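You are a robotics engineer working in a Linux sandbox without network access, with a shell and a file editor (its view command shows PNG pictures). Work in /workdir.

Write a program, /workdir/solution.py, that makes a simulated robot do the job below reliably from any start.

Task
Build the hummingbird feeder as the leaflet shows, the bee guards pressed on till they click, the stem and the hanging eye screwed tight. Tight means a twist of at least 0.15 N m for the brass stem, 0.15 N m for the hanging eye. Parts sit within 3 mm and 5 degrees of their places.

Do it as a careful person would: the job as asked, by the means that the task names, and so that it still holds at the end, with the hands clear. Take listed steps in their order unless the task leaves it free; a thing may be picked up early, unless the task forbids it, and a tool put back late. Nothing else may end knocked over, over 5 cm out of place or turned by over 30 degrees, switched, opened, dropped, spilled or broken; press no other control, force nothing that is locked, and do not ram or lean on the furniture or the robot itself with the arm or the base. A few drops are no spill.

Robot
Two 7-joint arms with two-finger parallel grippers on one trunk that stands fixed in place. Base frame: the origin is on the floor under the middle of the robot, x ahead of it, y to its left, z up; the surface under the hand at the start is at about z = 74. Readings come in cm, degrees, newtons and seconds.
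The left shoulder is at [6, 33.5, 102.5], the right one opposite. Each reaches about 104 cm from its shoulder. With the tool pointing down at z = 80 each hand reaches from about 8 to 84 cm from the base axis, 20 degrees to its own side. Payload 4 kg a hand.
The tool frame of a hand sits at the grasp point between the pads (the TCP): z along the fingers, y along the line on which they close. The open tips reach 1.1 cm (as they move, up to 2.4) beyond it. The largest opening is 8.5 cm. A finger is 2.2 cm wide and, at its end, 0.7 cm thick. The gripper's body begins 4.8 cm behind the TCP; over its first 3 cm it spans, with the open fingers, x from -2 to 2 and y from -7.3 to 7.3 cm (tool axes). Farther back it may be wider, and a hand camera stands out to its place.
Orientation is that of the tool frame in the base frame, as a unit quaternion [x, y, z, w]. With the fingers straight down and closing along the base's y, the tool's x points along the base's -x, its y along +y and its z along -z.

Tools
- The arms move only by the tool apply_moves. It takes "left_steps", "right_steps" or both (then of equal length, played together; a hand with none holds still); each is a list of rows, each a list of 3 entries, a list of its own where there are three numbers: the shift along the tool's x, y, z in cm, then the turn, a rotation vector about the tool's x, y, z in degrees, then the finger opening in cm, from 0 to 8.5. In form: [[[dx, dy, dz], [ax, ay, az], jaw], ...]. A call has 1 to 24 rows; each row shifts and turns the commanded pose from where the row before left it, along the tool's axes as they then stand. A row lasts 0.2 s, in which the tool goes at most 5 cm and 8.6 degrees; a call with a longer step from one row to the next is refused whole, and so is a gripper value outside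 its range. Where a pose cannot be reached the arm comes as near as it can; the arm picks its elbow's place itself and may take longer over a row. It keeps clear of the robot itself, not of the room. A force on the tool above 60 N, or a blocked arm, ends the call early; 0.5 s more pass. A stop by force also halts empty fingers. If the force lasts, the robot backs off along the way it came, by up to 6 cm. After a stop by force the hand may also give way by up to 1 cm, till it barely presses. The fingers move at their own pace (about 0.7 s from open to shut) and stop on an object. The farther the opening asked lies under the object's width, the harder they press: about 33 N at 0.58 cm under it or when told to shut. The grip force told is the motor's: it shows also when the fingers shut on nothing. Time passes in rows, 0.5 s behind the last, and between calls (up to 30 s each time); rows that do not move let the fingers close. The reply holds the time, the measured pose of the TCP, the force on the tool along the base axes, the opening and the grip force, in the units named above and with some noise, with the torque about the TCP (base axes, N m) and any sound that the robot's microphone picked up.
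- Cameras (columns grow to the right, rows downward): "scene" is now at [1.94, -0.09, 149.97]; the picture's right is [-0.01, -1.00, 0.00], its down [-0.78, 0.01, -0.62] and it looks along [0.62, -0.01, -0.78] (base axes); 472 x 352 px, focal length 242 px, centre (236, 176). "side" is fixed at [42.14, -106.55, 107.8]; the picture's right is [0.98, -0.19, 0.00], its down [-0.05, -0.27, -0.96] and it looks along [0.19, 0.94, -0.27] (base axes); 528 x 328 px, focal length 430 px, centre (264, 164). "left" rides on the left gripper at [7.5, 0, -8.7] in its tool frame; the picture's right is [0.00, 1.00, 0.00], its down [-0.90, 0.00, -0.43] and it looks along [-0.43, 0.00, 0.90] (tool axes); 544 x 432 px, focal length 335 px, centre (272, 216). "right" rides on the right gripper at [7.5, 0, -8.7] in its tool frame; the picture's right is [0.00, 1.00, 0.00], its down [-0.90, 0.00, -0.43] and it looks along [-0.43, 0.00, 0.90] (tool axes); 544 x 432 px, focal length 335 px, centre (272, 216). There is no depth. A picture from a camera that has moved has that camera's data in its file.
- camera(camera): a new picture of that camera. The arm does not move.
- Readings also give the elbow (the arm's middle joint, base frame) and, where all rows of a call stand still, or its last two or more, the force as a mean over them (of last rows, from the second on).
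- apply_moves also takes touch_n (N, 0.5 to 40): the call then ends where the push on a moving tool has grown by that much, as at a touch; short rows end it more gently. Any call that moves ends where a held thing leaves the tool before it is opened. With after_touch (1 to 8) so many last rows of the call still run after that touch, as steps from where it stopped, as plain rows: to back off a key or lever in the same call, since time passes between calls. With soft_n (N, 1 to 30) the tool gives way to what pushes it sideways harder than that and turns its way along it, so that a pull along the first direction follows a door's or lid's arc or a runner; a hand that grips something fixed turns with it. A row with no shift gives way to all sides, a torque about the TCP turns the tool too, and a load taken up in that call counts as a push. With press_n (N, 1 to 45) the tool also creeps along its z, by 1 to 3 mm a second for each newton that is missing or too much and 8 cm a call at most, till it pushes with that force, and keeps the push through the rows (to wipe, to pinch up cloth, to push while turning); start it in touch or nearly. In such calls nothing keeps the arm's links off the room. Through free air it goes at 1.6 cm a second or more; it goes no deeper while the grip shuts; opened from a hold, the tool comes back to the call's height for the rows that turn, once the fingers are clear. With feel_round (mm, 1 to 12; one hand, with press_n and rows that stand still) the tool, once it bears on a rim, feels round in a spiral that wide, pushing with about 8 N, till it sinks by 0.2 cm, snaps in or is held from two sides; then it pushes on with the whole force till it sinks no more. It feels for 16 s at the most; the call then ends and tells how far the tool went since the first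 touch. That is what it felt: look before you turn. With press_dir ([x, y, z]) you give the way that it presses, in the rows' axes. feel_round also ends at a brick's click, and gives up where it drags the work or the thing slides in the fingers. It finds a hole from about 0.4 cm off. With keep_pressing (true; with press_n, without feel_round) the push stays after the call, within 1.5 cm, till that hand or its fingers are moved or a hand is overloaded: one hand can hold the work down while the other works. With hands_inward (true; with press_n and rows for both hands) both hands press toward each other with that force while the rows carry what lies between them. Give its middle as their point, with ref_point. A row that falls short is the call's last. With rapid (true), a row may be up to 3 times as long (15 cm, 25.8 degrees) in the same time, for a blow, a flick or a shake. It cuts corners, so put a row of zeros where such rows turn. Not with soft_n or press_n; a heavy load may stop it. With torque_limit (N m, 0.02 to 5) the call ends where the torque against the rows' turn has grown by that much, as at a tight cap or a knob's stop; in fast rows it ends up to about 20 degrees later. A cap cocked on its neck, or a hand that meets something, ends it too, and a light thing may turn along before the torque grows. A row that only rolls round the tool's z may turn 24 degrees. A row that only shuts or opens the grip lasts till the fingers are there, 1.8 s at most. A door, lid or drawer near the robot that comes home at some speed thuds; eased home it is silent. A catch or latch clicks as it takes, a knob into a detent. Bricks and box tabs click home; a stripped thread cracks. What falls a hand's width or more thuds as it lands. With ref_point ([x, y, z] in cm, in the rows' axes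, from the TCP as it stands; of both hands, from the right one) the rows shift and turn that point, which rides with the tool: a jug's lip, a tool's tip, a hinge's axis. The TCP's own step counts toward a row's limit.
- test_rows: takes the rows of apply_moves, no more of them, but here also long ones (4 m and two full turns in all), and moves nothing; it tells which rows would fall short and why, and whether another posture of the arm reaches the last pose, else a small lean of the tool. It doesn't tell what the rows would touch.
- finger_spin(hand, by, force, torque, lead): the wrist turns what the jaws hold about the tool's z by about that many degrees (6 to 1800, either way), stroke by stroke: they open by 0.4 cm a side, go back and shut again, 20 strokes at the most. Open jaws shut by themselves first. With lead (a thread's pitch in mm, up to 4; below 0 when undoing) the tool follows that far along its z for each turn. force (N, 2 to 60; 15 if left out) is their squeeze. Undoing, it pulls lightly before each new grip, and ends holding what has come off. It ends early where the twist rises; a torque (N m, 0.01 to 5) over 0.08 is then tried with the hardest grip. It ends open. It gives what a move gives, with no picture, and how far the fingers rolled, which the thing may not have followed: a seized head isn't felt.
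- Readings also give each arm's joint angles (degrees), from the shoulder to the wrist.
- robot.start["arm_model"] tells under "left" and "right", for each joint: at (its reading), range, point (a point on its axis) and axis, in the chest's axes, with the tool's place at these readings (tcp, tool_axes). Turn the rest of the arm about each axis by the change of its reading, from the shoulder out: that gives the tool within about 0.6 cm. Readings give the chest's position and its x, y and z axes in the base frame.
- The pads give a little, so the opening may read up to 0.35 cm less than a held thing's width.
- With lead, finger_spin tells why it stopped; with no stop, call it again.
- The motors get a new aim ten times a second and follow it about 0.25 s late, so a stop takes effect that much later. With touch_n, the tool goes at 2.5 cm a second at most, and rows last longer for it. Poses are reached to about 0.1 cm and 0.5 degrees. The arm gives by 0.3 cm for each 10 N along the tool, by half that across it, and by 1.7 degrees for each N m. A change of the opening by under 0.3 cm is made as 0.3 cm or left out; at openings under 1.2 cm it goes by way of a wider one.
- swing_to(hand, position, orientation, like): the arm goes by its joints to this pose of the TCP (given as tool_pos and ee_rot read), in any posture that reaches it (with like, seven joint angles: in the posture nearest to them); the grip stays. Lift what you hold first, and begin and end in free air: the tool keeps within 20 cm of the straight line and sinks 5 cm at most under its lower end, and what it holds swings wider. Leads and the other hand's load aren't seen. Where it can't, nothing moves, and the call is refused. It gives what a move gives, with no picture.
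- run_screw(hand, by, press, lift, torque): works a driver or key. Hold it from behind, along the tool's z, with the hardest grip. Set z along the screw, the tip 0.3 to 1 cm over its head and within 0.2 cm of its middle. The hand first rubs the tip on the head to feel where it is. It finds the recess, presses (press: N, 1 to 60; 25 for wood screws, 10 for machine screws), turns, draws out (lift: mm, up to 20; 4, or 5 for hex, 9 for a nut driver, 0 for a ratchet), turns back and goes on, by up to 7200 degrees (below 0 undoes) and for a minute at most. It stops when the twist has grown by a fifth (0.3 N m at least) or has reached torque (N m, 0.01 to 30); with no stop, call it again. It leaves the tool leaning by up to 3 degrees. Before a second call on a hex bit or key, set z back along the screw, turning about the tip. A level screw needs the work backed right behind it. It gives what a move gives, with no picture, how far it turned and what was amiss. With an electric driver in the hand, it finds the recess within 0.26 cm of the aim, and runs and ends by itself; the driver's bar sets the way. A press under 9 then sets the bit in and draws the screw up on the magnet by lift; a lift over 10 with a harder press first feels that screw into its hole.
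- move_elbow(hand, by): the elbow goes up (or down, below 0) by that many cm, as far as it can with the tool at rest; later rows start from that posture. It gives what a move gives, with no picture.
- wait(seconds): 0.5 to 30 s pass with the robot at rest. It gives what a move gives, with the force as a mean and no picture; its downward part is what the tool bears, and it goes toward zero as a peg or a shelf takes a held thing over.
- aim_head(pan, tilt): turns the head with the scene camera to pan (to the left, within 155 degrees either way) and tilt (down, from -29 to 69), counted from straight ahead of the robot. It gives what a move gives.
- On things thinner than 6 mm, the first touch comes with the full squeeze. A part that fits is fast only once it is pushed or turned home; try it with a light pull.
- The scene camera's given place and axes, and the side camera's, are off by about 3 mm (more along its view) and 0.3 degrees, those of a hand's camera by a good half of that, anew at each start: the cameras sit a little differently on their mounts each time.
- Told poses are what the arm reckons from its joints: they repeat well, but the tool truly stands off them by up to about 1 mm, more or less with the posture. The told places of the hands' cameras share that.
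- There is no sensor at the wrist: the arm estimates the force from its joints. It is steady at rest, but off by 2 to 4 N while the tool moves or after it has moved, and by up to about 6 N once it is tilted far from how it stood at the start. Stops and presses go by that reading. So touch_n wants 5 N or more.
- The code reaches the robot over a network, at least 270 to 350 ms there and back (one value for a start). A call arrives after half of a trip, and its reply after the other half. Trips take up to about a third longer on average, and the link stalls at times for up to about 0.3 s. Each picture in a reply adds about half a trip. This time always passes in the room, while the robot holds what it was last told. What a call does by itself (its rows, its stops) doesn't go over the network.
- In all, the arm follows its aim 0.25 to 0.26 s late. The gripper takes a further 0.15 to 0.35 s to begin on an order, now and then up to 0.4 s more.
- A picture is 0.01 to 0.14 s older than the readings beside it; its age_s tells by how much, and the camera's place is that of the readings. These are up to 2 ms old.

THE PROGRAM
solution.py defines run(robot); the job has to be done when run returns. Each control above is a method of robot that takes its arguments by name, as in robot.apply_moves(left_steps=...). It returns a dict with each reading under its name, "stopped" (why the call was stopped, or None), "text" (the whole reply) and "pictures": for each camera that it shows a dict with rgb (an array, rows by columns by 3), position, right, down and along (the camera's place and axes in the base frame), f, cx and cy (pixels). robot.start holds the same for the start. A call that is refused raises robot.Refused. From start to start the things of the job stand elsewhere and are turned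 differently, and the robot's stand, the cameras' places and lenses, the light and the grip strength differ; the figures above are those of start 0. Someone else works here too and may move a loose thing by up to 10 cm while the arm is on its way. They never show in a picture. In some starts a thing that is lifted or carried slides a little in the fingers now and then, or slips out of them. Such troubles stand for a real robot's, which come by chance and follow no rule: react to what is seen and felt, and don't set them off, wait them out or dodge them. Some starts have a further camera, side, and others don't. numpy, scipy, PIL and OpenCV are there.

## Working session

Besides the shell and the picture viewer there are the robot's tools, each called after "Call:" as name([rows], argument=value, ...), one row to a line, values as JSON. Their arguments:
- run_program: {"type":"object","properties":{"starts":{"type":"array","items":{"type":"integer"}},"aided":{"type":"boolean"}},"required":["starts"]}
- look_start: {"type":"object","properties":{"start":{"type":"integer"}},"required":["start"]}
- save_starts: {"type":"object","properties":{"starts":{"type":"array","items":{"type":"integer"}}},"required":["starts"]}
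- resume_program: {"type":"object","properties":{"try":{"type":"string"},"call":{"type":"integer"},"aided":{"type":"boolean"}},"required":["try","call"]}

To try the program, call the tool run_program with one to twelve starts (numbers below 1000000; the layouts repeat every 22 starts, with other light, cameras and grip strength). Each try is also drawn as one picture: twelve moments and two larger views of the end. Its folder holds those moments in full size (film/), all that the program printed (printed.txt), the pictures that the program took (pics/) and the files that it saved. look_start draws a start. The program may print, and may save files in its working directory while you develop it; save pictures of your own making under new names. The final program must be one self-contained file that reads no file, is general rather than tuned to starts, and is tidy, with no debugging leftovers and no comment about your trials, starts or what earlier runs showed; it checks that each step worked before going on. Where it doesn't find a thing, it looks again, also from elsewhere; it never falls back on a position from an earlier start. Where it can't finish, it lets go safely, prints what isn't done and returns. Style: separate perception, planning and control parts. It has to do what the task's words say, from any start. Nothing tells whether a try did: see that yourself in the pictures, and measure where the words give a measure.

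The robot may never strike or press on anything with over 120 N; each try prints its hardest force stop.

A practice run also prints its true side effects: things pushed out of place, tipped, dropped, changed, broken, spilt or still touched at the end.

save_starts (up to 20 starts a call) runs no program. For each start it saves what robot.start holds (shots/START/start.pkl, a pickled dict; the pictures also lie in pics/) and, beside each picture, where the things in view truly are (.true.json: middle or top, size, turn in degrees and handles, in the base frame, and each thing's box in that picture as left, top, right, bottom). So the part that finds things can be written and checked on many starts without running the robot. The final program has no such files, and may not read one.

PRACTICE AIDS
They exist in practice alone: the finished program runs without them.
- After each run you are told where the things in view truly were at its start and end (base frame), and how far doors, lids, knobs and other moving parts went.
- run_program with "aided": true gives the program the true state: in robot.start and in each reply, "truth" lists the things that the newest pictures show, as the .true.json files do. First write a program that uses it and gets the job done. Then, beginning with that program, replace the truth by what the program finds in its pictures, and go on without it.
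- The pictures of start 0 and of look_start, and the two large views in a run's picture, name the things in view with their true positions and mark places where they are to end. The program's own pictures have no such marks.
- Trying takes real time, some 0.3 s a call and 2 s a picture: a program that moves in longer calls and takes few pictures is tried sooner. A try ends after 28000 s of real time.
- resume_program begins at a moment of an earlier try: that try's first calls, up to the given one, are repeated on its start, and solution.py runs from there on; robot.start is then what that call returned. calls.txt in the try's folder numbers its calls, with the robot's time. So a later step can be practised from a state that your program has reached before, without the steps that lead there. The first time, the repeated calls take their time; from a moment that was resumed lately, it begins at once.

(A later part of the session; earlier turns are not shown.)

Call:
run_program(starts=[21,30,31,32,33,34,35,36,37,38,39,40], aided=true)

```text
start 21: the program ran to its end; ended at 1141 s after 462 calls; force stops 0; side effects: none; picture: runs/028_start21/film.png
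truly, at the start (base frame, cm): nectar dish middle [63.0, 0.0, 77.2], turned -90.0 degrees; perch ring middle [41.6, 20.2, 74.8], turned 176.0 degrees; feeder cover middle [70.5, -20.6, 75.4], turned -141.0 degrees; flower middle [53.5, -22.5, 74.6], turned -35.0 degrees; flower middle [62.3, -35.1, 74.6], turned 5.0 degrees; flower middle [80.1, -4.2, 74.6], turned 81.0 degrees; flower middle [69.7, -41.0, 74.6], turned 108.0 degrees; flower middle [77.1, -45.1, 74.6], turned 66.0 degrees; ant moat middle [92.9, 35.3, 75.4], turned -134.0 degrees; bee guard middle [45.8, -16.7, 74.8], turned -107.0 degrees; bee guard middle [49.8, -34.2, 74.8], turned 175.0 degrees; bee guard middle [41.1, -16.4, 74.8], turned -76.0 degrees; bee guard middle [45.3, -34.8, 74.8], turned 35.0 degrees; bee guard middle [45.5, -20.3, 74.8], turned -125.0 degrees; brass stem middle [72.1, 46.9, 75.0], turned 83.0 degrees; hanging eye middle [54.0, 41.9, 74.8], turned -3.0 degrees
truly, at the end (base frame, cm): nectar dish middle [51.8, -0.3, 77.2], turned 126.0 degrees; perch ring middle [51.8, -0.2, 76.3], turned 114.0 degrees; feeder cover middle [51.8, -0.3, 78.3], turned 87.0 degrees; flower middle [53.1, -5.2, 78.4], turned -20.0 degrees; flower middle [47.5, -3.0, 78.4], turned -6.0 degrees; flower middle [56.9, -0.5, 78.4], turned -156.0 degrees; flower middle [53.5, 4.5, 78.4], turned 151.0 degrees; flower middle [60.9, -21.1, 74.6], turned -102.0 degrees; ant moat middle [92.9, 35.3, 75.4], turned -134.0 degrees; bee guard middle [45.8, -16.7, 74.8], turned -107.0 degrees; bee guard middle [49.8, -34.2, 74.8], turned 175.0 degrees; bee guard middle [41.1, -16.4, 74.8], turned -76.0 degrees; bee guard middle [45.3, -34.8, 74.8], turned 35.0 degrees; bee guard middle [45.5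, -20.3, 74.8], turned -125.0 degrees; brass stem middle [51.8, -0.3, 84.1], turned 67.0 degrees; hanging eye middle [54.0, 41.9, 74.8], turned -3.0 degrees
155 The brass stem took a twist of 0.27 N m.
161 The brass stem took a twist of 0.25 N m.
240 Trouble: the flower isn't seen on its place.
263 Trouble: the flower doesn't go on.
289 Trouble: the flower doesn't go on.
315 Trouble: the flower doesn't go on.
341 Trouble: the flower doesn't go on.
369 Trouble: the flower doesn't go on.
393 Trouble: the flower doesn't go on.
407 Trouble: the fingers missed the flower.
429 Trouble: the flower doesn't go on.
455 Trouble: the flower doesn't go on.
455 Not done: flower put on, flower put on, bee guard pressed on, bee guard pressed on, bee guard pressed on, bee guard pressed on, bee guard pressed on, ant moat put on, hanging eye screwed tight.
462 calls, 1141 s robot, 1316 s real

start 30: the program ran to its end; ended at 1174 s after 461 calls; force stops 0; side effects: none; picture: runs/028_start30/film.png
truly, at the start (base frame, cm): nectar dish middle [49.5, -0.9, 77.2], turned 102.0 degrees; perch ring middle [74.3, 5.5, 74.8], turned -163.0 degrees; feeder cover middle [74.0, -33.0, 75.4], turned -90.0 degrees; flower middle [54.5, -23.8, 74.6], turned -47.0 degrees; flower middle [86.5, -38.0, 74.6], turned -61.0 degrees; flower middle [89.2, -54.8, 74.6], turned 72.0 degrees; flower middle [71.9, -47.8, 74.6], turned -9.0 degrees; flower middle [48.1, -35.3, 74.6], turned -136.0 degrees; ant moat middle [46.0, 24.9, 75.4], turned 134.0 degrees; bee guard middle [66.6, -18.0, 74.8], turned 100.0 degrees; bee guard middle [75.4, -18.4, 74.8], turned -6.0 degrees; bee guard middle [56.3, -42.8, 74.8], turned -135.0 degrees; bee guard middle [56.7, -18.1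, 74.8], turned 12.0 degrees; bee guard middle [59.6, -25.0, 74.8], turned -33.0 degrees; brass stem middle [95.6, 32.3, 75.0], turned -11.0 degrees; hanging eye middle [65.3, 36.2, 74.8], turned -108.0 degrees
truly, at the end (base frame, cm): nectar dish middle [47.4, 0.4, 77.2], turned 141.0 degrees; perch ring middle [47.4, 0.4, 76.3], turned 157.0 degrees; feeder cover middle [47.3, 0.4, 78.3], turned -3.0 degrees; flower middle [44.5, 4.6, 78.4], turned 166.0 degrees; flower middle [47.1, -4.7, 78.4], turned 61.0 degrees; flower middle [52.0, -1.5, 78.4], turned 6.0 degrees; flower middle [42.4, -0.9, 78.4], turned -83.0 degrees; flower middle [50.5, 4.3, 78.4], turned -149.0 degrees; ant moat middle [47.4, 0.5, 86.4], turned -40.0 degrees; bee guard middle [42.4, -0.9, 79.8], turned -28.0 degrees; bee guard middle [47.0, -4.7, 79.8], turned 157.0 degrees; bee guard middle [52.1, -1.5, 79.8], turned 140.0 degrees; bee guard middle [44.6, 4.7, 79.8], turned -130.0 degrees; bee guard middle [50.5, 4.3, 79.8], turned -136.0 degrees; brass stem middle [47.4, 0.4, 84.1], turned -147.0 degrees; hanging eye middle [47.4, 0.4, 90.4], turned -102.0 degrees
144 The brass stem took a twist of 0.09 N m.
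150 The brass stem took a twist of 0.15 N m.
156 The brass stem took a twist of 0.02 N m.
162 The brass stem took a twist of 0.35 N m.
445 The hanging eye took a twist of 0.15 N m.
451 The hanging eye took a twist of 0.41 N m.
454 The feeder is built.
461 calls, 1174 s robot, 1625 s real

start 31: the program ran to its end; ended at 1372 s after 550 calls; force stops 0; side effects: none; picture: runs/028_start31/film.png
truly, at the start (base frame, cm): nectar dish middle [73.2, 8.1, 77.2], turned 102.0 degrees; perch ring middle [57.7, 33.7, 74.8], turned -28.0 degrees; feeder cover middle [76.1, -13.4, 75.4], turned -84.0 degrees; flower middle [48.3, -9.8, 74.6], turned 28.0 degrees; flower middle [57.9, 4.6, 74.6], turned -11.0 degrees; flower middle [64.5, -27.5, 74.6], turned -78.0 degrees; flower middle [51.8, -23.9, 74.6], turned -152.0 degrees; flower middle [53.9, -42.9, 74.6], turned 63.0 degrees; ant moat middle [84.2, 46.4, 75.4], turned -71.0 degrees; bee guard middle [54.1, -14.0, 74.8], turned 12.0 degrees; bee guard middle [67.8, -35.5, 74.8], turned 97.0 degrees; bee guard middle [79.0, -42.8, 74.8], turned -122.0 degrees; bee guard middle [70.0, -25.4, 74.8], turned 4.0 degrees; bee guard middle [46.3, -29.8, 74.8], turned -138.0 degrees; brass stem middle [51.0, 10.2, 75.0], turned 82.0 degrees; hanging eye middle [88.5, 34.0, 74.8], turned -41.0 degrees
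truly, at the end (base frame, cm): nectar dish middle [47.3, -6.8, 77.2], turned -23.0 degrees; perch ring middle [47.3, -6.8, 76.3], turned -76.0 degrees; feeder cover middle [47.2, -6.7, 78.3], turned -138.0 degrees; flower middle [42.6, -8.9, 78.4], turned -114.0 degrees; flower middle [47.8, -11.9, 78.4], turned -154.0 degrees; flower middle [49.7, -2.3, 78.4], turned 94.0 degrees; flower middle [43.8, -3.0, 78.4], turned 29.0 degrees; flower middle [52.2, -7.8, 78.4], turned -113.0 degrees; ant moat middle [47.3, -6.8, 86.4], turned 63.0 degrees; bee guard middle [42.6, -8.8, 79.8], turned -125.0 degrees; bee guard middle [49.7, -2.3, 79.8], turned -34.0 degrees; bee guard middle [52.2, -7.8, 79.8], turned -138.0 degrees; bee guard middle [47.8, -11.8, 79.8], turned -169.0 degrees; bee guard middle [43.8, -3.0, 79.8], turned 91.0 degrees; brass stem middle [47.3, -6.8, 84.1], turned 105.0 degrees; hanging eye middle [47.3, -6.8, 90.4], turned -53.0 degrees
47 Trouble: the fingers missed the nectar dish.
178 The brass stem took a twist of 0.12 N m.
184 The brass stem took a twist of -0.06 N m.
190 The brass stem took a twist of 0.12 N m.
196 The brass stem took a twist of 0.13 N m.
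202 The brass stem took a twist of 0.07 N m.
208 The brass stem took a twist of 0.15 N m.
209 Trouble: the brass stem isn't tight.
248 The brass stem took a twist of 0.11 N m.
254 The brass stem took a twist of -0.03 N m.
260 The brass stem took a twist of 0.31 N m.
542 The hanging eye took a twist of 0.39 N m.
545 The feeder is built.
550 calls, 1372 s robot, 1783 s real

start 32: the program ran to its end; ended at 1130 s after 469 calls; force stops 0; side effects: none; picture: runs/028_start32/film.png
truly, at the start (base frame, cm): nectar dish middle [44.4, -8.4, 77.2], turned 5.0 degrees; perch ring middle [56.0, 40.8, 74.8], turned 5.0 degrees; feeder cover middle [69.0, -13.0, 75.4], turned -90.0 degrees; flower middle [86.5, -21.3, 74.6], turned 129.0 degrees; flower middle [45.7, -29.7, 74.6], turned 125.0 degrees; flower middle [43.8, 18.0, 74.6], turned -150.0 degrees; flower middle [62.4, -26.3, 74.6], turned 150.0 degrees; flower middle [37.8, -28.8, 74.6], turned 171.0 degrees; ant moat middle [56.2, 58.9, 75.4], turned 47.0 degrees; bee guard middle [56.3, -24.5, 74.8], turned 70.0 degrees; bee guard middle [91.6, -25.2, 74.8], turned -163.0 degrees; bee guard middle [50.3, -22.6, 74.8], turned 49.0 degrees; bee guard middle [62.7, 0.7, 74.8], turned -160.0 degrees; bee guard middle [78.4, 2.4, 74.8], turned 11.0 degrees; brass stem middle [59.7, 12.7, 75.0], turned -58.0 degrees; hanging eye middle [72.0, 19.1, 74.8], turned -7.0 degrees
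truly, at the end (base frame, cm): nectar dish middle [46.2, -1.0, 77.2], turned 5.0 degrees; perch ring middle [46.2, -1.1, 76.3], turned 87.0 degrees; feeder cover middle [46.2, -1.0, 78.3], turned -58.0 degrees; flower middle [47.5, -5.9, 78.4], turned -16.0 degrees; flower middle [48.0, 3.8, 78.4], turned -83.0 degrees; flower middle [41.9, -3.7, 78.4], turned 39.0 degrees; flower middle [42.2, 2.2, 78.4], turned -8.0 degrees; flower middle [51.3, -1.2, 78.4], turned 99.0 degrees; ant moat middle [46.2, -1.0, 86.4], turned 154.0 degrees; bee guard middle [42.2, 2.3, 79.8], turned -124.0 degrees; bee guard middle [51.2, -1.3, 79.8], turned 108.0 degrees; bee guard middle [48.0, 3.8, 79.8], turned -116.0 degrees; bee guard middle [41.8, -3.7, 79.8], turned 29.0 degrees; bee guard middle [47.4, -5.9, 79.8], turned -116.0 degrees; brass stem middle [46.2, -1.0, 84.1], turned 159.0 degrees; hanging eye middle [46.2, -1.0, 90.4], turned -162.0 degrees
151 The brass stem took a twist of -0.05 N m.
157 The brass stem took a twist of 0.23 N m.
308 Trouble: the fingers missed the bee guard.
450 The hanging eye took a twist of -0.02 N m.
456 The hanging eye took a twist of 0.22 N m.
461 The hanging eye took a twist of 0.41 N m.
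464 The feeder is built.
469 calls, 1130 s robot, 1487 s real

start 33: the program ran to its end; ended at 1198 s after 476 calls; force stops 0; side effects: none; picture: runs/028_start33/film.png
truly, at the start (base frame, cm): nectar dish middle [52.4, -10.2, 77.2], turned -25.0 degrees; perch ring middle [48.5, 17.9, 74.8], turned -87.0 degrees; feeder cover middle [71.1, -36.9, 75.4], turned 65.0 degrees; flower middle [49.7, -47.0, 74.6], turned 86.0 degrees; flower middle [73.9, -15.3, 74.6], turned 22.0 degrees; flower middle [73.3, -61.3, 74.6], turned 26.0 degrees; flower middle [65.9, -54.7, 74.6], turned 102.0 degrees; flower middle [50.3, -28.2, 74.6], turned 83.0 degrees; ant moat middle [86.2, 27.1, 75.4], turned -60.0 degrees; bee guard middle [56.4, -50.8, 74.8], turned 90.0 degrees; bee guard middle [41.9, -45.5, 74.8], turned -67.0 degrees; bee guard middle [68.9, -22.6, 74.8], turned 18.0 degrees; bee guard middle [51.0, -35.6, 74.8], turned 149.0 degrees; bee guard middle [47.3, -42.2, 74.8], turned -142.0 degrees; brass stem middle [70.0, 32.2, 75.0], turned 57.0 degrees; hanging eye middle [80.7, 9.7, 74.8], turned 90.0 degrees
truly, at the end (base frame, cm): nectar dish middle [53.4, -4.3, 77.2], turned -4.0 degrees; perch ring middle [53.3, -4.2, 76.3], turned 45.0 degrees; feeder cover middle [53.5, -4.3, 78.3], turned 125.0 degrees; flower middle [51.9, 0.6, 78.4], turned -25.0 degrees; flower middle [48.3, -4.2, 78.4], turned -162.0 degrees; flower middle [57.5, -7.3, 78.4], turned -29.0 degrees; flower middle [51.8, -9.1, 78.4], turned -48.0 degrees; flower middle [57.6, -1.3, 78.4], turned -33.0 degrees; ant moat middle [53.3, -4.3, 86.4], turned 100.0 degrees; bee guard middle [51.8, -9.1, 79.8], turned 38.0 degrees; bee guard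 middle [57.5, -7.3, 79.8], turned -174.0 degrees; bee guard middle [48.4, -4.1, 79.8], turned -106.0 degrees; bee guard middle [52.0, 0.6, 79.8], turned 8.0 degrees; bee guard middle [57.6, -1.3, 79.8], turned 157.0 degrees; brass stem middle [53.4, -4.3, 84.1], turned -116.0 degrees; hanging eye middle [53.4, -4.3, 90.4], turned -34.0 degrees
63 Trouble: the fingers met something over the cover.
166 The brass stem took a twist of 0.19 N m.
172 The brass stem took a twist of 0.04 N m.
178 The brass stem took a twist of 0.00 N m.
184 The brass stem took a twist of 0.56 N m.
467 The hanging eye took a twist of 0.36 N m.
470 The feeder is built.
476 calls, 1198 s robot, 1591 s real

start 34: the program ran to its end; ended at 1132 s after 445 calls; force stops 0; side effects: none; picture: runs/028_start34/film.png
truly, at the start (base frame, cm): nectar dish middle [70.1, -0.1, 77.2], turned 178.0 degrees; perch ring middle [56.7, 27.3, 74.8], turned -97.0 degrees; feeder cover middle [68.6, -24.7, 75.4], turned 177.0 degrees; flower middle [34.5, -17.6, 74.6], turned 94.0 degrees; flower middle [45.0, -50.1, 74.6], turned 6.0 degrees; flower middle [55.2, -35.7, 74.6], turned 148.0 degrees; flower middle [45.4, 0.1, 74.6], turned -125.0 degrees; flower middle [60.8, -42.0, 74.6], turned 18.0 degrees; ant moat middle [85.5, 44.5, 75.4], turned 10.0 degrees; bee guard middle [57.1, -10.9, 74.8], turned -20.0 degrees; bee guard middle [37.9, -24.3, 74.8], turned -34.0 degrees; bee guard middle [88.2, -29.2, 74.8], turned 95.0 degrees; bee guard middle [70.1, -37.4, 74.8], turned 121.0 degrees; bee guard middle [57.7, -48.5, 74.8], turned 133.0 degrees; brass stem middle [44.2, 43.5, 75.0], turned -12.0 degrees; hanging eye middle [73.1, 35.8, 74.8], turned -136.0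 degrees
truly, at the end (base frame, cm): nectar dish middle [48.5, 2.3, 77.2], turned 22.0 degrees; perch ring middle [48.4, 2.3, 76.3], turned 152.0 degrees; feeder cover middle [48.5, 2.3, 78.3], turned 80.0 degrees; flower middle [50.8, 6.8, 78.4], turned -158.0 degrees; flower middle [53.5, 1.5, 78.4], turned -71.0 degrees; flower middle [44.9, 5.9, 78.4], turned 72.0 degrees; flower middle [43.9, 0.0, 78.4], turned 144.0 degrees; flower middle [49.3, -2.7, 78.4], turned -86.0 degrees; ant moat middle [48.4, 2.3, 86.4], turned 154.0 degrees; bee guard middle [44.9, 5.9, 79.8], turned -166.0 degrees; bee guard middle [50.9, 6.8, 79.8], turned 165.0 degrees; bee guard middle [49.2, -2.8, 79.8], turned -1.0 degrees; bee guard middle [43.9, 0.0, 79.8], turned 15.0 degrees; bee guard middle [53.5, 1.4, 79.8], turned 50.0 degrees; brass stem middle [48.5, 2.3, 84.1], turned 41.0 degrees; hanging eye middle [48.5, 2.3, 90.4], turned -100.0 degrees
150 The brass stem took a twist of 0.13 N m.
156 The brass stem took a twist of 0.12 N m.
162 The brass stem took a twist of 0.23 N m.
435 The hanging eye took a twist of 0.48 N m.
438 The feeder is built.
445 calls, 1132 s robot, 1495 s real

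start 35: the program ran to its end; ended at 1368 s after 568 calls; force stops 0; side effects: none; picture: runs/028_start35/film.png
truly, at the start (base frame, cm): nectar dish middle [61.3, -7.8, 77.2], turned -15.0 degrees; perch ring middle [60.2, 14.9, 74.8], turned -92.0 degrees; feeder cover middle [65.4, -27.6, 75.4], turned -88.0 degrees; flower middle [37.4, -37.4, 74.6], turned 143.0 degrees; flower middle [73.2, -50.8, 74.6], turned 137.0 degrees; flower middle [73.5, -44.3, 74.6], turned -109.0 degrees; flower middle [49.6, -27.4, 74.6], turned -119.0 degrees; flower middle [81.8, -35.2, 74.6], turned 138.0 degrees; ant moat middle [64.2, 34.7, 75.4], turned -124.0 degrees; bee guard middle [78.4, -46.2, 74.8], turned -4.0 degrees; bee guard middle [48.7, -19.3, 74.8], turned 136.0 degrees; bee guard middle [62.7, -58.2, 74.8], turned -92.0 degrees; bee guard middle [62.2, -41.2, 74.8], turned -121.0 degrees; bee guard middle [89.5, -35.1, 74.8], turned 72.0 degrees; brass stem middle [79.4, 19.7, 75.0], turned 108.0 degrees; hanging eye middle [42.5, 27.7, 74.8], turned 119.0 degrees
truly, at the end (base frame, cm): nectar dish middle [41.6, -7.5, 77.2], turned -145.0 degrees; perch ring middle [41.5, -7.5, 76.3], turned 126.0 degrees; feeder cover middle [41.5, -7.6, 78.3], turned 167.0 degrees; flower middle [37.6, -10.9, 78.4], turned 15.0 degrees; flower middle [46.5, -7.1, 78.4], turned -26.0 degrees; flower middle [42.6, -2.6, 78.4], turned -165.0 degrees; flower middle [37.1, -5.0, 78.4], turned 109.0 degrees; flower middle [43.5, -12.2, 78.4], turned -62.0 degrees; ant moat middle [41.5, -7.5, 86.4], turned 0.0 degrees; bee guard middle [42.7, -2.6, 79.8], turned -94.0 degrees; bee guard middle [37.1, -4.9, 79.8], turned -28.0 degrees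; bee guard middle [46.6, -7.1, 79.8], turned 143.0 degrees; bee guard middle [37.6, -10.9, 79.8], turned 153.0 degrees; bee guard middle [43.5, -12.3, 79.8], turned -120.0 degrees; brass stem middle [41.6, -7.5, 84.1], turned 37.0 degrees; hanging eye middle [41.6, -7.5, 90.4], turned -80.0 degrees
50 Trouble: the perch ring slipped out of the fingers.
61 Trouble: the feeder isn't to be seen.
184 The brass stem took a twist of 0.16 N m.
190 The brass stem took a twist of 0.22 N m.
230 Trouble: the flower slipped out of the fingers.
306 Trouble: the fingers missed the bee guard.
337 Trouble: the bee guard slipped out of the fingers.
362 Trouble: the bee guard slipped out of the fingers.
422 Trouble: the bee guard slipped out of the fingers.
555 The hanging eye took a twist of 0.10 N m.
560 The hanging eye took a twist of 0.33 N m.
563 The feeder is built.
568 calls, 1367 s robot, 1621 s real

start 36: the program ran to its end; ended at 1154 s after 454 calls; force stops 0; side effects: none; picture: runs/028_start36/film.png
truly, at the start (base frame, cm): nectar dish middle [69.9, 8.8, 77.2], turned 25.0 degrees; perch ring middle [49.0, 36.3, 74.8], turned -125.0 degrees; feeder cover middle [69.6, -12.5, 75.4], turned 95.0 degrees; flower middle [53.7, 11.5, 74.6], turned 132.0 degrees; flower middle [57.9, -29.8, 74.6], turned 88.0 degrees; flower middle [70.0, -35.4, 74.6], turned -150.0 degrees; flower middle [48.7, -8.7, 74.6], turned 77.0 degrees; flower middle [71.1, -28.6, 74.6], turned 139.0 degrees; ant moat middle [74.2, 31.4, 75.4], turned -75.0 degrees; bee guard middle [78.2, -39.1, 74.8], turned -169.0 degrees; bee guard middle [65.2, -28.9, 74.8], turned -54.0 degrees; bee guard middle [89.4, -23.3, 74.8], turned 123.0 degrees; bee guard middle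 [53.0, -5.9, 74.8], turned -96.0 degrees; bee guard middle [83.1, -24.7, 74.8], turned -116.0 degrees; brass stem middle [51.2, 59.7, 75.0], turned -154.0 degrees; hanging eye middle [64.8, 61.7, 74.8], turned 173.0 degrees
truly, at the end (base frame, cm): nectar dish middle [39.9, 0.3, 77.2], turned 20.0 degrees; perch ring middle [39.9, 0.4, 76.3], turned -17.0 degrees; feeder cover middle [39.8, 0.3, 78.3], turned 171.0 degrees; flower middle [36.2, -3.3, 78.4], turned -37.0 degrees; flower middle [40.6, 5.4, 78.4], turned 19.0 degrees; flower middle [44.8, 1.2, 78.4], turned 123.0 degrees; flower middle [35.3, 2.6, 78.4], turned -68.0 degrees; flower middle [42.2, -4.2, 78.4], turned -45.0 degrees; ant moat middle [39.9, 0.3, 86.4], turned 54.0 degrees; bee guard middle [44.9, 1.1, 79.8], turned 87.0 degrees; bee guard middle [40.6, 5.3, 79.8], turned 153.0 degrees; bee guard middle [42.2, -4.2, 79.8], turned 52.0 degrees; bee guard middle [35.3, 2.6, 79.8], turned 111.0 degrees; bee guard middle [36.2, -3.3, 79.8], turned -156.0 degrees; brass stem middle [39.9, 0.3, 84.1], turned -103.0 degrees; hanging eye middle [39.9, 0.3, 90.4], turned -65.0 degrees
157 The brass stem took a twist of 0.26 N m.
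163 The brass stem took a twist of 0.06 N m.
352 Trouble: the left arm didn't get through: stopped in row 5 (left hand): the held thing left the tool; the commanded pose is now the measured one.
353 Trouble: the ant moat slipped out of the fingers.
446 The hanging eye took a twist of 0.33 N m.
449 The feeder is built.
454 calls, 1154 s robot, 1460 s real

start 37: the program ran to its end; ended at 1061 s after 420 calls; force stops 0; side effects: none; picture: runs/028_start37/film.png
truly, at the start (base frame, cm): nectar dish middle [55.4, -0.3, 77.2], turned -180.0 degrees; perch ring middle [59.2, 24.7, 74.8], turned 121.0 degrees; feeder cover middle [63.1, -20.6, 75.4], turned -81.0 degrees; flower middle [57.0, -48.9, 74.6], turned -96.0 degrees; flower middle [56.7, -36.7, 74.6], turned 53.0 degrees; flower middle [69.8, 1.4, 74.6], turned 171.0 degrees; flower middle [80.1, -47.2, 74.6], turned 135.0 degrees; flower middle [77.2, -27.6, 74.6], turned -62.0 degrees; ant moat middle [53.1, 49.1, 75.4], turned -115.0 degrees; bee guard middle [37.5, -18.0, 74.8], turned -164.0 degrees; bee guard middle [62.2, -50.2, 74.8], turned -148.0 degrees; bee guard middle [73.1, -33.6, 74.8], turned -131.0 degrees; bee guard middle [73.0, -40.4, 74.8], turned -25.0 degrees; bee guard middle [51.3, -19.2, 74.8], turned -179.0 degrees; brass stem middle [32.9, 28.0, 75.0], turned 122.0 degrees; hanging eye middle [77.2, 46.6, 74.8], turned -34.0 degrees
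truly, at the end (base frame, cm): nectar dish middle [51.6, -3.7, 77.2], turned 33.0 degrees; perch ring middle [51.5, -3.6, 76.3], turned -50.0 degrees; feeder cover middle [51.6, -3.7, 78.3], turned 155.0 degrees; flower middle [56.6, -4.3, 78.4], turned 123.0 degrees; flower middle [47.8, -0.2, 78.4], turned -117.0 degrees; flower middle [47.2, -6.2, 78.4], turned 5.0 degrees; flower middle [52.6, -8.6, 78.4], turned -114.0 degrees; flower middle [53.7, 1.0, 78.4], turned -165.0 degrees; ant moat middle [51.5, -3.7, 86.4], turned 34.0 degrees; bee guard middle [53.8, 0.9, 79.8], turned 29.0 degrees; bee guard middle [56.6, -4.3, 79.8], turned 125.0 degrees; bee guard middle [47.1, -6.2, 79.8], turned 175.0 degrees; bee guard middle [52.6, -8.7, 79.8], turned -175.0 degrees; bee guard middle [47.9, -0.2, 79.8], turned 45.0 degrees; brass stem middle [51.6, -3.7, 84.1], turned 12.0 degrees; hanging eye middle [51.6, -3.7, 90.4], turned -51.0 degrees
154 The brass stem took a twist of 0.21 N m.
160 The brass stem took a twist of -0.01 N m.
412 The hanging eye took a twist of 0.37 N m.
415 The feeder is built.
420 calls, 1060 s robot, 1395 s real

start 38: the program ran to its end; ended at 1092 s after 437 calls; force stops 0; side effects: none; picture: runs/028_start38/film.png
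truly, at the start (base frame, cm): nectar dish middle [62.9, 11.0, 77.2], turned 177.0 degrees; perch ring middle [66.8, 50.9, 74.8], turned 9.0 degrees; feeder cover middle [68.6, -8.6, 75.4], turned -101.0 degrees; flower middle [46.7, 13.5, 74.6], turned -78.0 degrees; flower middle [42.6, -10.0, 74.6], turned 116.0 degrees; flower middle [59.1, -32.3, 74.6], turned -73.0 degrees; flower middle [66.0, -30.8, 74.6], turned 110.0 degrees; flower middle [75.6, -27.0, 74.6], turned 0.0 degrees; ant moat middle [36.7, 49.2, 75.4], turned 166.0 degrees; bee guard middle [75.3, -36.9, 74.8], turned 131.0 degrees; bee guard middle [64.8, -35.4, 74.8], turned 131.0 degrees; bee guard middle [67.6, -20.5, 74.8], turned -72.0 degrees; bee guard middle [88.4, -17.6, 74.8], turned 60.0 degrees; bee guard middle [54.5, -32.1, 74.8], turned -53.0 degrees; brass stem middle [47.2, 27.1, 75.0], turned -101.0 degrees; hanging eye middle [48.9, 38.7, 74.8], turned 25.0 degrees
truly, at the end (base frame, cm): nectar dish middle [45.7, -3.7, 77.2], turned 24.0 degrees; perch ring middle [45.7, -3.8, 76.3], turned 157.0 degrees; feeder cover middle [45.6, -3.7, 78.3], turned 150.0 degrees; flower middle [42.2, 0.0, 78.4], turned -24.0 degrees; flower middle [50.6, -4.8, 78.4], turned 136.0 degrees; flower middle [46.1, -8.8, 78.4], turned 36.0 degrees; flower middle [48.1, 0.7, 78.4], turned -131.0 degrees; flower middle [41.0, -5.9, 78.4], turned 99.0 degrees; ant moat middle [45.7, -3.7, 86.4], turned 136.0 degrees; bee guard middle [41.0, -5.8, 79.8], turned -119.0 degrees; bee guard middle [48.1, 0.7, 79.8], turned -166.0 degrees; bee guard middle [50.6, -4.8, 79.8], turned -51.0 degrees; bee guard middle [42.2, 0.1, 79.8], turned 49.0 degrees; bee guard middle [46.2, -8.8, 79.8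], turned 53.0 degrees; brass stem middle [45.7, -3.7, 84.1], turned 49.0 degrees; hanging eye middle [45.7, -3.7, 90.4], turned 131.0 degrees
153 The brass stem took a twist of 0.21 N m.
159 The brass stem took a twist of 0.45 N m.
341 Trouble: the left arm didn't get through: stopped in row 10 (left hand): the held thing left the tool; the commanded pose is now the measured one.
342 Trouble: the ant moat slipped out of the fingers.
429 The hanging eye took a twist of 0.40 N m.
432 The feeder is built.
437 calls, 1092 s robot, 1426 s real

start 39: the program ran to its end; ended at 1058 s after 426 calls; force stops 0; side effects: none; picture: runs/028_start39/film.png
truly, at the start (base frame, cm): nectar dish middle [69.2, 3.4, 77.2], turned -91.0 degrees; perch ring middle [60.7, 31.0, 74.8], turned 105.0 degrees; feeder cover middle [74.0, -18.0, 75.4], turned -90.0 degrees; flower middle [60.6, -8.7, 74.6], turned -38.0 degrees; flower middle [78.7, 15.4, 74.6], turned 160.0 degrees; flower middle [56.2, 8.3, 74.6], turned -75.0 degrees; flower middle [70.7, -35.3, 74.6], turned 1.0 degrees; flower middle [95.2, -27.7, 74.6], turned -20.0 degrees; ant moat middle [81.5, 33.5, 75.4], turned 48.0 degrees; bee guard middle [66.1, -7.4, 74.8], turned -44.0 degrees; bee guard middle [72.7, -43.7, 74.8], turned -138.0 degrees; bee guard middle [48.5, -14.6, 74.8], turned 153.0 degrees; bee guard middle [53.9, -26.1, 74.8], turned 23.0 degrees; bee guard middle [60.4, -26.4, 74.8], turned -77.0 degrees; brass stem middle [71.3, 52.0, 75.0], turned -170.0 degrees; hanging eye middle [59.6, 51.4, 74.8], turned -44.0 degrees
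truly, at the end (base frame, cm): nectar dish middle [44.4, -2.6, 77.2], turned -63.0 degrees; perch ring middle [44.5, -2.7, 76.3], turned -142.0 degrees; feeder cover middle [44.5, -2.6, 78.3], turned 25.0 degrees; flower middle [40.0, -0.2, 78.4], turned 161.0 degrees; flower middle [46.7, -7.3, 78.4], turned -31.0 degrees; flower middle [40.8, -6.1, 78.4], turned 138.0 degrees; flower middle [45.4, 2.4, 78.4], turned -175.0 degrees; flower middle [49.5, -2.0, 78.4], turned -62.0 degrees; ant moat middle [44.5, -2.6, 86.4], turned -170.0 degrees; bee guard middle [40.8, -6.1, 79.8], turned -125.0 degrees; bee guard middle [46.7, -7.2, 79.8], turned 84.0 degrees; bee guard middle [40.0, -0.2, 79.8], turned 0.0 degrees; bee guard middle [45.5, 2.4, 79.8], turned -81.0 degrees; bee guard middle [49.5, -2.0, 79.8], turned 161.0 degrees; brass stem middle [44.4, -2.6, 84.1], turned -128.0 degrees; hanging eye middle [44.4, -2.6, 90.4], turned -76.0 degrees
153 The brass stem took a twist of 0.01 N m.
159 The brass stem took a twist of 0.30 N m.
417 The hanging eye took a twist of 0.40 N m.
420 The feeder is built.
426 calls, 1058 s robot, 1367 s real

start 40: the program ran to its end; ended at 954 s after 424 calls; force stops 0; side effects: none; picture: runs/028_start40/film.png
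truly, at the start (base frame, cm): nectar dish middle [66.3, 10.9, 77.2], turned -113.0 degrees; perch ring middle [51.4, 36.3, 74.8], turned -85.0 degrees; feeder cover middle [69.0, -11.0, 75.4], turned -85.0 degrees; flower middle [45.2, 2.6, 74.6], turned 47.0 degrees; flower middle [83.9, -23.3, 74.6], turned -109.0 degrees; flower middle [44.6, -21.1, 74.6], turned 14.0 degrees; flower middle [56.2, -46.4, 74.6], turned 157.0 degrees; flower middle [46.6, -5.9, 74.6], turned 11.0 degrees; ant moat middle [75.3, 27.7, 75.4], turned -68.0 degrees; bee guard middle [65.5, -33.5, 74.8], turned 91.0 degrees; bee guard middle [54.2, -15.5, 74.8], turned 66.0 degrees; bee guard middle [44.7, -11.1, 74.8], turned -97.0 degrees; bee guard middle [66.2, -24.5, 74.8], turned 30.0 degrees; bee guard middle [47.3, -32.5, 74.8], turned -132.0 degrees; brass stem middle [80.0, 54.3, 75.0], turned 4.0 degrees; hanging eye middle [88.1, 35.3, 74.8], turned -34.0 degrees
truly, at the end (base frame, cm): nectar dish middle [53.9, 8.5, 77.2], turned -111.0 degrees; perch ring middle [53.9, 8.5, 76.3], turned -11.0 degrees; feeder cover middle [53.8, 8.4, 78.3], turned -39.0 degrees; flower middle [49.1, 10.3, 78.4], turned 65.0 degrees; flower middle [58.8, 9.8, 78.4], turned -29.0 degrees; flower middle [56.6, 4.2, 78.4], turned 82.0 degrees; flower middle [54.1, 13.5, 78.4], turned 169.0 degrees; flower middle [50.7, 4.5, 78.4], turned -23.0 degrees; ant moat middle [53.9, 8.5, 86.4], turned -100.0 degrees; bee guard middle [54.1, 13.5, 79.8], turned 91.0 degrees; bee guard middle [56.6, 4.2, 79.8], turned 106.0 degrees; bee guard middle [50.6, 4.5, 79.8], turned -81.0 degrees; bee guard middle [49.1, 10.3, 79.8], turned 90.0 degrees; bee guard middle [58.8, 9.8, 79.8], turned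 -60.0 degrees; brass stem middle [53.9, 8.5, 84.1], turned -143.0 degrees; hanging eye middle [88.1, 35.3, 74.8], turned -34.0 degrees
159 The brass stem took a twist of 0.33 N m.
165 The brass stem took a twist of 0.19 N m.
224 Trouble: the fingers missed the flower.
385 Trouble: no free way for the left arm.
391 Trouble: no free way for the left arm.
395 Trouble: no free way for the left arm.
399 Trouble: no free way for the left arm.
403 Trouble: no free way for the left arm.
407 Trouble: no free way for the left arm.
411 Trouble: no free way for the left arm.
415 Trouble: no free way for the left arm.
419 Trouble: no free way for the left arm.
423 Trouble: no free way for the left arm.
423 Not done: hanging eye screwed tight.
424 calls, 954 s robot, 1043 s real
```

```bash
cd /workdir; cat tmp/lg.sh; bash tmp/lg.sh 028_start21 222 266 190
```

```text
#!/bin/bash
# usage: lg.sh run from to : log lines of calls from..to
awk -v a=$2 -v b=$3 '/^[0-9]+ /{n=$1} n>=a&&n<=b' /workdir/runs/$1/log.txt | sed 's/stopped in row/stop row/; s/ (\(right\|left\) hand): the force on the tool changed by as mu//; s/   */ /g; s/\[ /[/g; s/fit.fetch.take/f.f.t/; s/ tilt 0//' | cut -c1-${4:-200}
222 install.put_on.fetch.take.sight.look shot 59
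 sight (0.2) flower [69.78 -40.81 74.6 ] t0 q0.98 true [69.7, -41.0, 74.6] yaw 108.0 err [0.08 0.19]
 plan_grasp (0.1) flower right fit 0.2 [69.78 -40.81 76.62] y45 l0
223 install.put_on.fetch.take.pinch.travel.move 557s r 7 [69.72 -40.86 79.05] y45 l0.1 w 4.79 F [0 0 0] M 0.01 q [5 61 31 58 -29 67 -112] 
224 install.put_on.fetch.take.pinch.feel 559s r 5 [69.67 -40.94 76.59] y45 l0.1 w 4.79 F [0 2 -1] M 0.09 q [5 63 30 59 -30 65 -112] 
225 install.put_on.fetch.take.pinch.grip 560s r 2 [69.69 -40.95 76.65] y45 l0.1 w 2.97 F [0 2 0] M 0.08 q [5 63 30 59 -30 65 -112] 
226 install.put_on.fetch.take.pinch.look shot 60
 measure_held (0.0) shift [-0.02 -0.02 0. ] flower [69.79 -40.86 74.6 ] t0 q1.00 true [69.7, -41.0, 74.6] yaw 108.0 err [0.09 0.14]
 plan_seating (0.0) [52.36 4.44 80.45] y89 l0 port 2
 plan_seating (0.0) [52.36 4.44 80.45] y89 l0 port 2
227 install.put_on.line_up.travel.move 567s r 24 [52.3 5.94 93.05] y90 l0.3 w 2.97 F [0 0 1] M 0.07 q [50 47 24 59 -17 77 -120] 
228 install.put_on.line_up.travel.move 569s r 5 [52.31 5.89 84.76] y89 l0.3 w 2.97 F [0 1 0] M 0.12 q [51 51 23 66 -19 66 -119] 
229 install.put_on.line_up.look shot 61
 measure_held (0.0) shift [-0.01 0.08 0. ] flower [52.35 6.12 82.74] t0 q1.00 true [52.3, 5.8, 82.8] yaw 153.0 err [0.05 0.32]
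 centre_on_brass (0.0) no
 follow (0.0) True [50.01 0.05] spin -81.5 true [50.0, -0.2, 77.2] yaw 127.0 err [0.01 0.25]
 port_place (0.0) [52.09 4.3 79.8 ] off [-0.28 -0.28 0. ]
230 install.put_on.insert.move 570s r 2 [52.03 4.17 83.02] y89 l0.2 w 2.97 F [0 0 0] M 0.04 q [50 51 24 71 -20 62 -116] 
231 install.put_on.insert.feel 573s r 20 [52.11 4.15 82.45] y89 l0.3 w 2.97 F [0 0 0] M 0.04 q [50 51 23 72 -20 61 -116] stop row 11
232 install.put_on.insert.feel_round 580s r 2 [51.73 4.5 80.43] y89 l0.2 w 2.97 F [0 0 0] M 0.13 q [51 53 23 72 -21 59 -116] the right tool went since the first touch: [-0.34, 0.33, -1.99] |
233 install.put_on.let_go.grip 582s r 2 [51.73 4.51 80.43] y89 l0.2 w 4.85 F [0 0 0] M 0.14 q [51 53 23 72 -21 59 -116] 
234 install.put_on.rise.move 583s r 5 [51.76 4.5 87.43] y89 l0.2 w 4.85 F [0 0 0] M 0.15 q [51 48 24 68 -19 68 -117] 
235 install.put_on.confirm.look shot 62
 follow (0.1) True [49.93 -0.14] spin -81.5 true [49.9, -0.3, 77.2] yaw 127.0 err [0.03 0.16]
 shows (0.1) flower False true [51.8, 4.5, 78.4] yaw 153.0 err [0.48 -0.12]
236 install.put_on.confirm.look_over.travel.move 586s r 8 [49.95 -0.75 96.06] y90 l0.2 w 8.51 F [1 1 -1] M -0.03 q [50 37 26 73 -16 74 -114] 
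237 install.put_on.confirm.look_over.look shot 63
 follow (0.1) True [49.94 -0.13] spin -81.5 true [49.9, -0.3, 77.2] yaw 127.0 err [0.04 0.17]
 shows (0.1) flower False true [51.8, 4.5, 78.4] yaw 153.0 err [0.49 -0.11]
238 install.put_on.confirm.look_over.travel.move 593s r 24 [49.97 0.11 96.06] y-131 l0.1 w 8.51 F [0 0 -1] M -0.05 q [33 37 -8 70 5 73 8] 
239 install.put_on.confirm.look_over.travel.move 595s r 8 [49.97 0.36 96.09] y-90 l0.3 w 8.51 F [0 0 0] M 0.01 q [28 38 -18 70 12 74 45] 
240 install.put_on.confirm.look_over.look shot 64
 follow (0.0) True [49.76 -0.26] spin -81.5 true [49.9, -0.3, 77.2] yaw 127.0 err [-0.14 0.04]
 shows (0.0) flower False true [51.8, 4.5, 78.4] yaw 153.0 err [0.32 -0.24]
>>> Trouble: the flower isn't seen on its place.
241 recover.look_over.travel.move 597s r 3 [49.95 0.9 96.04] y-90 l0.2 w 8.51 F [0 0 0] M 0.04 q [28 38 -18 69 11 74 45] 
242 recover.look_over.look shot 65
243 recover.find_feeder.look_over.travel.move 599s r 3 [49.82 1.23 100.02] y-90 l0.3 w 8.51 F [-1 1 -1] M 0.06 q [29 37 -18 64 11 80 45] 
244 recover.find_feeder.look_over.look shot 66
 follow (0.0) True [49.74 -0.28] spin -81.5 true [49.9, -0.3, 77.2] yaw 127.0 err [-0.16 0.02]
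 plan_grasp (0.2) flower right fit 3.1 [77.08 -45.04 76.75] y-150 l8
245 install.put_on.fetch.take.travel.move 605s r 18 [76.45 -45.48 84.19] y-150 l8.0 w 4.85 F [1 1 -2] M 0.09 q [-14 63 -5 39 -1 72 42] 
246 install.put_on.fetch.take.sight.look shot 67
 sight (0.2) flower [76.94 -44.88 74.6 ] t0 q1.02 true [77.1, -45.1, 74.6] yaw 66.0 err [-0.16 0.22]
 plan_grasp (0.1) flower right fit 1.8 [76.82 -44.96 76.75] y-150 l8
247 install.put_on.fetch.take.pinch.travel.move 608s r 7 [76.93 -45.05 79.21] y-150 l8.0 w 4.85 F [0 1 0] M 0.12 q [-14 67 -5 41 -1 67 42] 
248 install.put_on.fetch.take.pinch.settle.move 609s r 1 [76.82 -44.95 79.21] y-150 l8.0 w 4.85 F [0 1 -1] M 0.11 q [-13 66 -5 41 -1 66 42] 
249 install.put_on.fetch.take.pinch.feel 611s r 5 [76.89 -44.99 76.73] y-150 l8.0 w 4.85 F [-1 2 0] M 0.11 q [-14 68 -5 42 -1 64 42] 
250 install.put_on.fetch.take.pinch.grip 613s r 2 [76.88 -44.99 76.73] y-150 l8.0 w 2.84 F [-1 2 0] M 0.09 q [-14 68 -5 42 -1 64 42] 
251 install.put_on.fetch.take.pinch.look shot 68
 measure_held (0.0) shift [-0.12 0.12 -0. ] flower [76.85 -44.81 74.6 ] t0 q1.00 true [77.0, -45.0, 74.6] yaw 66.0 err [-0.15 0.19]
 plan_seating (0.2) [52.09 4.3 80.55] y103 l8 port 2
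 plan_seating (0.2) [52.09 4.3 80.55] y103 l8 port 2
252 install.put_on.line_up.travel.move 619s r 24 [51.41 7.08 94.17] y103 l7.6 w 2.84 F [1 -1 0] M 0.03 q [56 50 29 51 -15 86 -110] 
253 install.put_on.line_up.travel.move 622s r 7 [51.39 7.09 84.19] y103 l7.8 w 2.84 F [-1 1 0] M 0.23 q [57 55 28 61 -16 72 -110] 
254 install.put_on.line_up.look shot 69
 measure_held (0.0) shift [0.01 0.06 0. ] flower [51.47 7.21 82.02] t0 q1.00 true [51.5, 6.9, 82.1] yaw -41.0 err [-0.03 0.31]
 follow (0.1) True [49.92 -0.14] spin -81.5 true [49.9, -0.3, 77.2] yaw 127.0 err [0.02 0.16]
 port_place (0.0) [51.97 4.21 79.8 ] off [-0.3 -0.18 -0. ]
255 install.put_on.insert.move 623s r 2 [51.94 4.14 83.28] y103 l7.8 w 2.84 F [0 1 0] M 0.19 q [55 54 28 66 -16 68 -107] 
256 install.put_on.insert.settle.move 624s r 1 [51.91 4.17 83.18] y103 l7.8 w 2.84 F [0 2 0] M 0.2 q [55 54 28 66 -16 67 -107] 
257 install.put_on.insert.feel 628s r 20 [52. 4.29 82.52] y103 l7.8 w 2.84 F [0 0 1] M 0.13 q [55 54 28 66 -16 67 -107] stop row 11
258 install.put_on.insert.feel_round 634s r 2 [51.59 4.54 81.72] y103 l7.8 w 2.84 F [0 1 1] M 0.2 q [56 55 27 67 -16 66 -108] the right tool went since the first touch: [-0.43, 0.24, -0.79] 
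259 install.put_on.insert.move 635s r 1 [51.61 4.51 83.14] y103 l7.9 w 2.84 F [-1 0 -1] M 0.09 q [56 54 28 66 -16 68 -108] 
260 install.put_on.insert.settle.move 636s r 1 [51.96 4.27 83.14] y103 l7.8 w 2.84 F [0 1 -1] M 0.09 q [55 54 28 66 -16 68 -107] 
261 install.put_on.insert.feel 639s r 20 [51.98 4.32 82.52] y103 l7.8 w 2.84 F [0 1 0] M 0.25 q [55 54 27 66 -16 67 -107] stop row 11
262 install.put_on.insert.feel_round 645s r 2 [51.64 4.49 81.73] y103 l8.0 w 2.84 F [0 1 1] M 0.22 q [56 55 27 67 -16 66 -108] the right tool went since the first touch: [-0.39, 0.17, -0.79]
263 install.put_on.insert.move 646s r 1 [51.59 4.5 83.15] y103 l8.0 w 2.84 F [0 1 -1] M 0.07 q [56 54 28 66 -16 67 -108] 
>>> Trouble: the flower doesn't go on.
 plan_put_down (0.2) [61.03 -18.95 76.78] y70 l8
264 recover.free_hand.put_down.travel.move 652s r 24 [60.99 -18.94 78.64] y70 l7.7 w 2.84 F [0 1 0] M 0.23 q [33 56 32 73 -23 62 -111] 
265 recover.free_hand.put_down.travel.move 653s r 1 [61.08 -18.94 78.24] y70 l7.7 w 2.84 F [0 0 0] M 0.14 q [33 56 32 73 -23 62 -111] 
266 recover.free_hand.put_down.feel 656s r 12 [61.07 -18.91 76.73] y70 l7.7 w 2.84 F [0 1 3] M 0.22 q [33 58 32 74 -23 60 -111] 
```

```bash
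cd /workdir; bash tmp/lg.sh 028_start40 376 396 220; grep -n "first_look (" -A 18 runs/028_start40/log.txt | cut -c1-170
```

```text
376 install.put_on.fetch.take.pinch.feel 885s l 5 [75.28 27.6 77.13] y75 l0.1 w 6.43 F [0 0 1] M 0.03 q [-2 72 -26 36 26 75 91] 
377 install.put_on.fetch.take.pinch.grip 887s l 2 [75.31 27.62 77.21] y75 l0.1 w 4.83 F [0 1 1] M -0.05 q [-2 72 -26 36 26 75 92] 
378 install.put_on.fetch.take.pinch.look shot 90
 measure_held (0.0) shift [0.01 0.01 -0. ] moat [75.3 27.59 75.4 ] t0 q1.00 true [75.3, 27.7, 75.4] yaw -68.0 err [0. -0.11]
 plan_seating (0.0) [54.05 8.39 88.23] y42 l0 port None
 plan_seating (0.0) [54.05 8.39 88.23] y42 l0 port None
379 install.put_on.line_up.travel.move 892s l 15 [56.29 10.48 93.51] y42 l0.4 w 4.83 F [-2 -1 -2] M 0.08 q [4 43 -38 73 26 72 95] 
380 install.put_on.line_up.look shot 91
 measure_held (0.0) shift [0.01 -0. -0. ] moat [56.26 10.49 91.7 ] t0 q1.00 true [56.3, 10.6, 91.7] yaw -100.0 err [-0.04 -0.11]
 follow (0.0) True [53.89 8.36] spin -57.5 true [53.9, 8.5, 77.2] yaw -111.0 err [-0.01 -0.14]
381 install.put_on.insert.move 894s l 6 [53.82 8.41 92.58] y42 l0.2 w 4.83 F [0 -2 -1] M -0.01 q [7 42 -38 77 26 70 91] 
382 install.put_on.insert.feel 900s l 23 [53.88 8.41 88.2 ] y42 l0.1 w 4.83 F [-2 -1 4] M 0.03 q [7 45 -37 80 28 64 90] 
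383 install.put_on.let_go.grip 902s l 2 [53.87 8.43 88.2 ] y42 l0.1 w 6.49 F [-2 -1 0] M 0.0 q [7 45 -37 80 28 64 90] 
384 install.put_on.rise.move 904s l 5 [53.87 8.37 94.96] y42 l0.2 w 6.49 F [0 0 0] M -0.05 q [7 41 -38 74 25 73 92] 
385 install.put_on.confirm.look shot 92
 centre_on_brass (0.0) no
 follow (0.0) True [53.88 8.38] spin -56.5 true [53.9, 8.5, 77.2] yaw -111.0 err [-0.02 -0.12]
 shows (0.0) moat True true [53.9, 8.5, 86.4] yaw -100.0 err [-0.02 -0.12]
 plan_grasp (0.1) eye left bring 21.6 [89.08 36.84 76.86] y26 l28
>>> Trouble: no free way for the left arm.
386 recover.free_hand.grip 908s l 2 [53.85 8.39 94.89] y42 l0.1 w 8.09 F [0 0 0] M -0.04 q [7 41 -38 74 25 73 92] 
387 recover.free_hand.rise.move 910s l 5 [53.85 8.26 102.93] y42 l0.3 w 8.09 F [-1 1 0] M -0.02 q [8 38 -39 64 23 86 95] 
388 recover.look_over.travel.move 912s l 7 [53.35 7.97 95.95] y30 l0.2 w 8.53 F [1 0 -1] M 0.05 q [6 41 -41 73 26 75 103] 
389 recover.look_over.look shot 93
390 recover.find_feeder.look_over.travel.move 914s l 3 [52.48 7.56 100.02] y30 l0.2 w 8.53 F [-2 -1 0] M 0.01 q [7 38 -42 70 25 81 103] 
391 recover.find_feeder.look_over.look shot 94
 follow (0.0) True [53.79 8.29] spin -56.5 true [53.9, 8.5, 77.2] yaw -111.0 err [-0.11 -0.21]
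 plan_grasp (0.1) eye left bring 21.6 [89.08 36.84 76.86] y26 l28
>>> Trouble: no free way for the left arm.
392 recover.look_over.travel.move 916s l 3 [51.99 7.3 96. ] y30 l0.2 w 8.53 F [-1 -2 2] M -0.04 q [7 40 -41 75 26 74 102] 
393 recover.look_over.look shot 95
394 recover.find_feeder.look_over.travel.move 918s l 3 [52.43 7.57 100.02] y30 l0.2 w 8.53 F [-3 0 -1] M -0.02 q [7 38 -42 70 25 81 104] 
395 recover.find_feeder.look_over.look shot 96
 follow (0.0) True [53.78 8.32] spin -56.5 true [53.9, 8.5, 77.2] yaw -111.0 err [-0.12 -0.18]
 plan_grasp (0.1) eye left bring 21.6 [89.08 36.84 76.86] y26 l28
>>> Trouble: no free way for the left arm.
396 recover.look_over.travel.move 921s l 3 [51.98 7.23 95.97] y30 l0.2 w 8.53 F [-2 -2 0] M 0.02 q [7 40 -41 75 26 74 102] 
29:      first_look (5.8) [array([ 0.12, -0.06, -0.21]), array([ 0.03, -0.09, -0.26])] foreign 3723
30-         ring [51.41 36.15 74.8 ] t0 q0.86 true [51.4, 36.3, 74.8] yaw -85.0 tilt 0 err [ 0.01 -0.15]
31-         flower [45.3   2.55 74.6 ] t0 q0.99 true [45.2, 2.6, 74.6] yaw 47.0 tilt 0 err [ 0.1  -0.05]
32-         dish [66.35 10.79 77.2 ] t0 q0.92 true [66.3, 10.9, 77.2] yaw -113.0 tilt 0 err [ 0.05 -0.11]
33-         moat [75.34 27.57 75.4 ] t0 q0.91 true [75.3, 27.7, 75.4] yaw -68.0 tilt 0 err [ 0.04 -0.13]
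34-         eye [88.18 35.24 74.78] t103 q0.77 true [88.1, 35.3, 74.8] yaw -34.0 tilt 103 err [ 0.08 -0.06]
35-         stem [80.09 54.09 75.  ] t95 q0.86 true [80.0, 54.3, 75.0] yaw 4.0 tilt 95 err [ 0.09 -0.21]
36-         flower [ 56.24 -46.18  74.6 ] t0 q1.00 true [56.2, -46.4, 74.6] yaw 157.0 tilt 0 err [0.04 0.22]
37-         flower [ 44.67 -20.88  74.6 ] t0 q0.97 true [44.6, -21.1, 74.6] yaw 14.0 tilt 0 err [0.07 0.22]
38-         guard [ 47.33 -32.39  74.78] t0 q0.87 true [47.3, -32.5, 74.8] yaw -132.0 tilt 0 err [0.03 0.11]
39-         flower [46.64 -5.65 74.6 ] t0 q1.00 true [46.6, -5.9, 74.6] yaw 11.0 tilt 0 err [0.04 0.25]
40-         guard [ 44.72 -10.93  74.78] t0 q0.87 true [44.7, -11.1, 74.8] yaw -97.0 tilt 0 err [0.02 0.17]
41-         cover [ 69.   -10.73  75.45] t0 q0.93 true [69.0, -11.0, 75.4] yaw -85.0 tilt 0 err [-0.    0.27]
42-         guard [ 54.19 -15.39  74.78] t0 q0.89 true [54.2, -15.5, 74.8] yaw 66.0 tilt 0 err [-0.01  0.11]
43-         guard [ 66.22 -24.33  74.78] t0 q0.90 true [66.2, -24.5, 74.8] yaw 30.0 tilt 0 err [0.02 0.17]
44-         flower [ 83.87 -23.06  74.6 ] t0 q1.02 true [83.9, -23.3, 74.6] yaw -109.0 tilt 0 err [-0.03  0.24]
45-         guard [ 65.51 -33.32  74.78] t0 q0.84 true [65.5, -33.5, 74.8] yaw 91.0 tilt 0 err [0.01 0.18]
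46-      plan_site (0.0) [53.  7. 74.] ['flower']
47-      plan_grasp (0.2) flower left fit 1.6 [45.3   2.55 76.62] y15 l0
```

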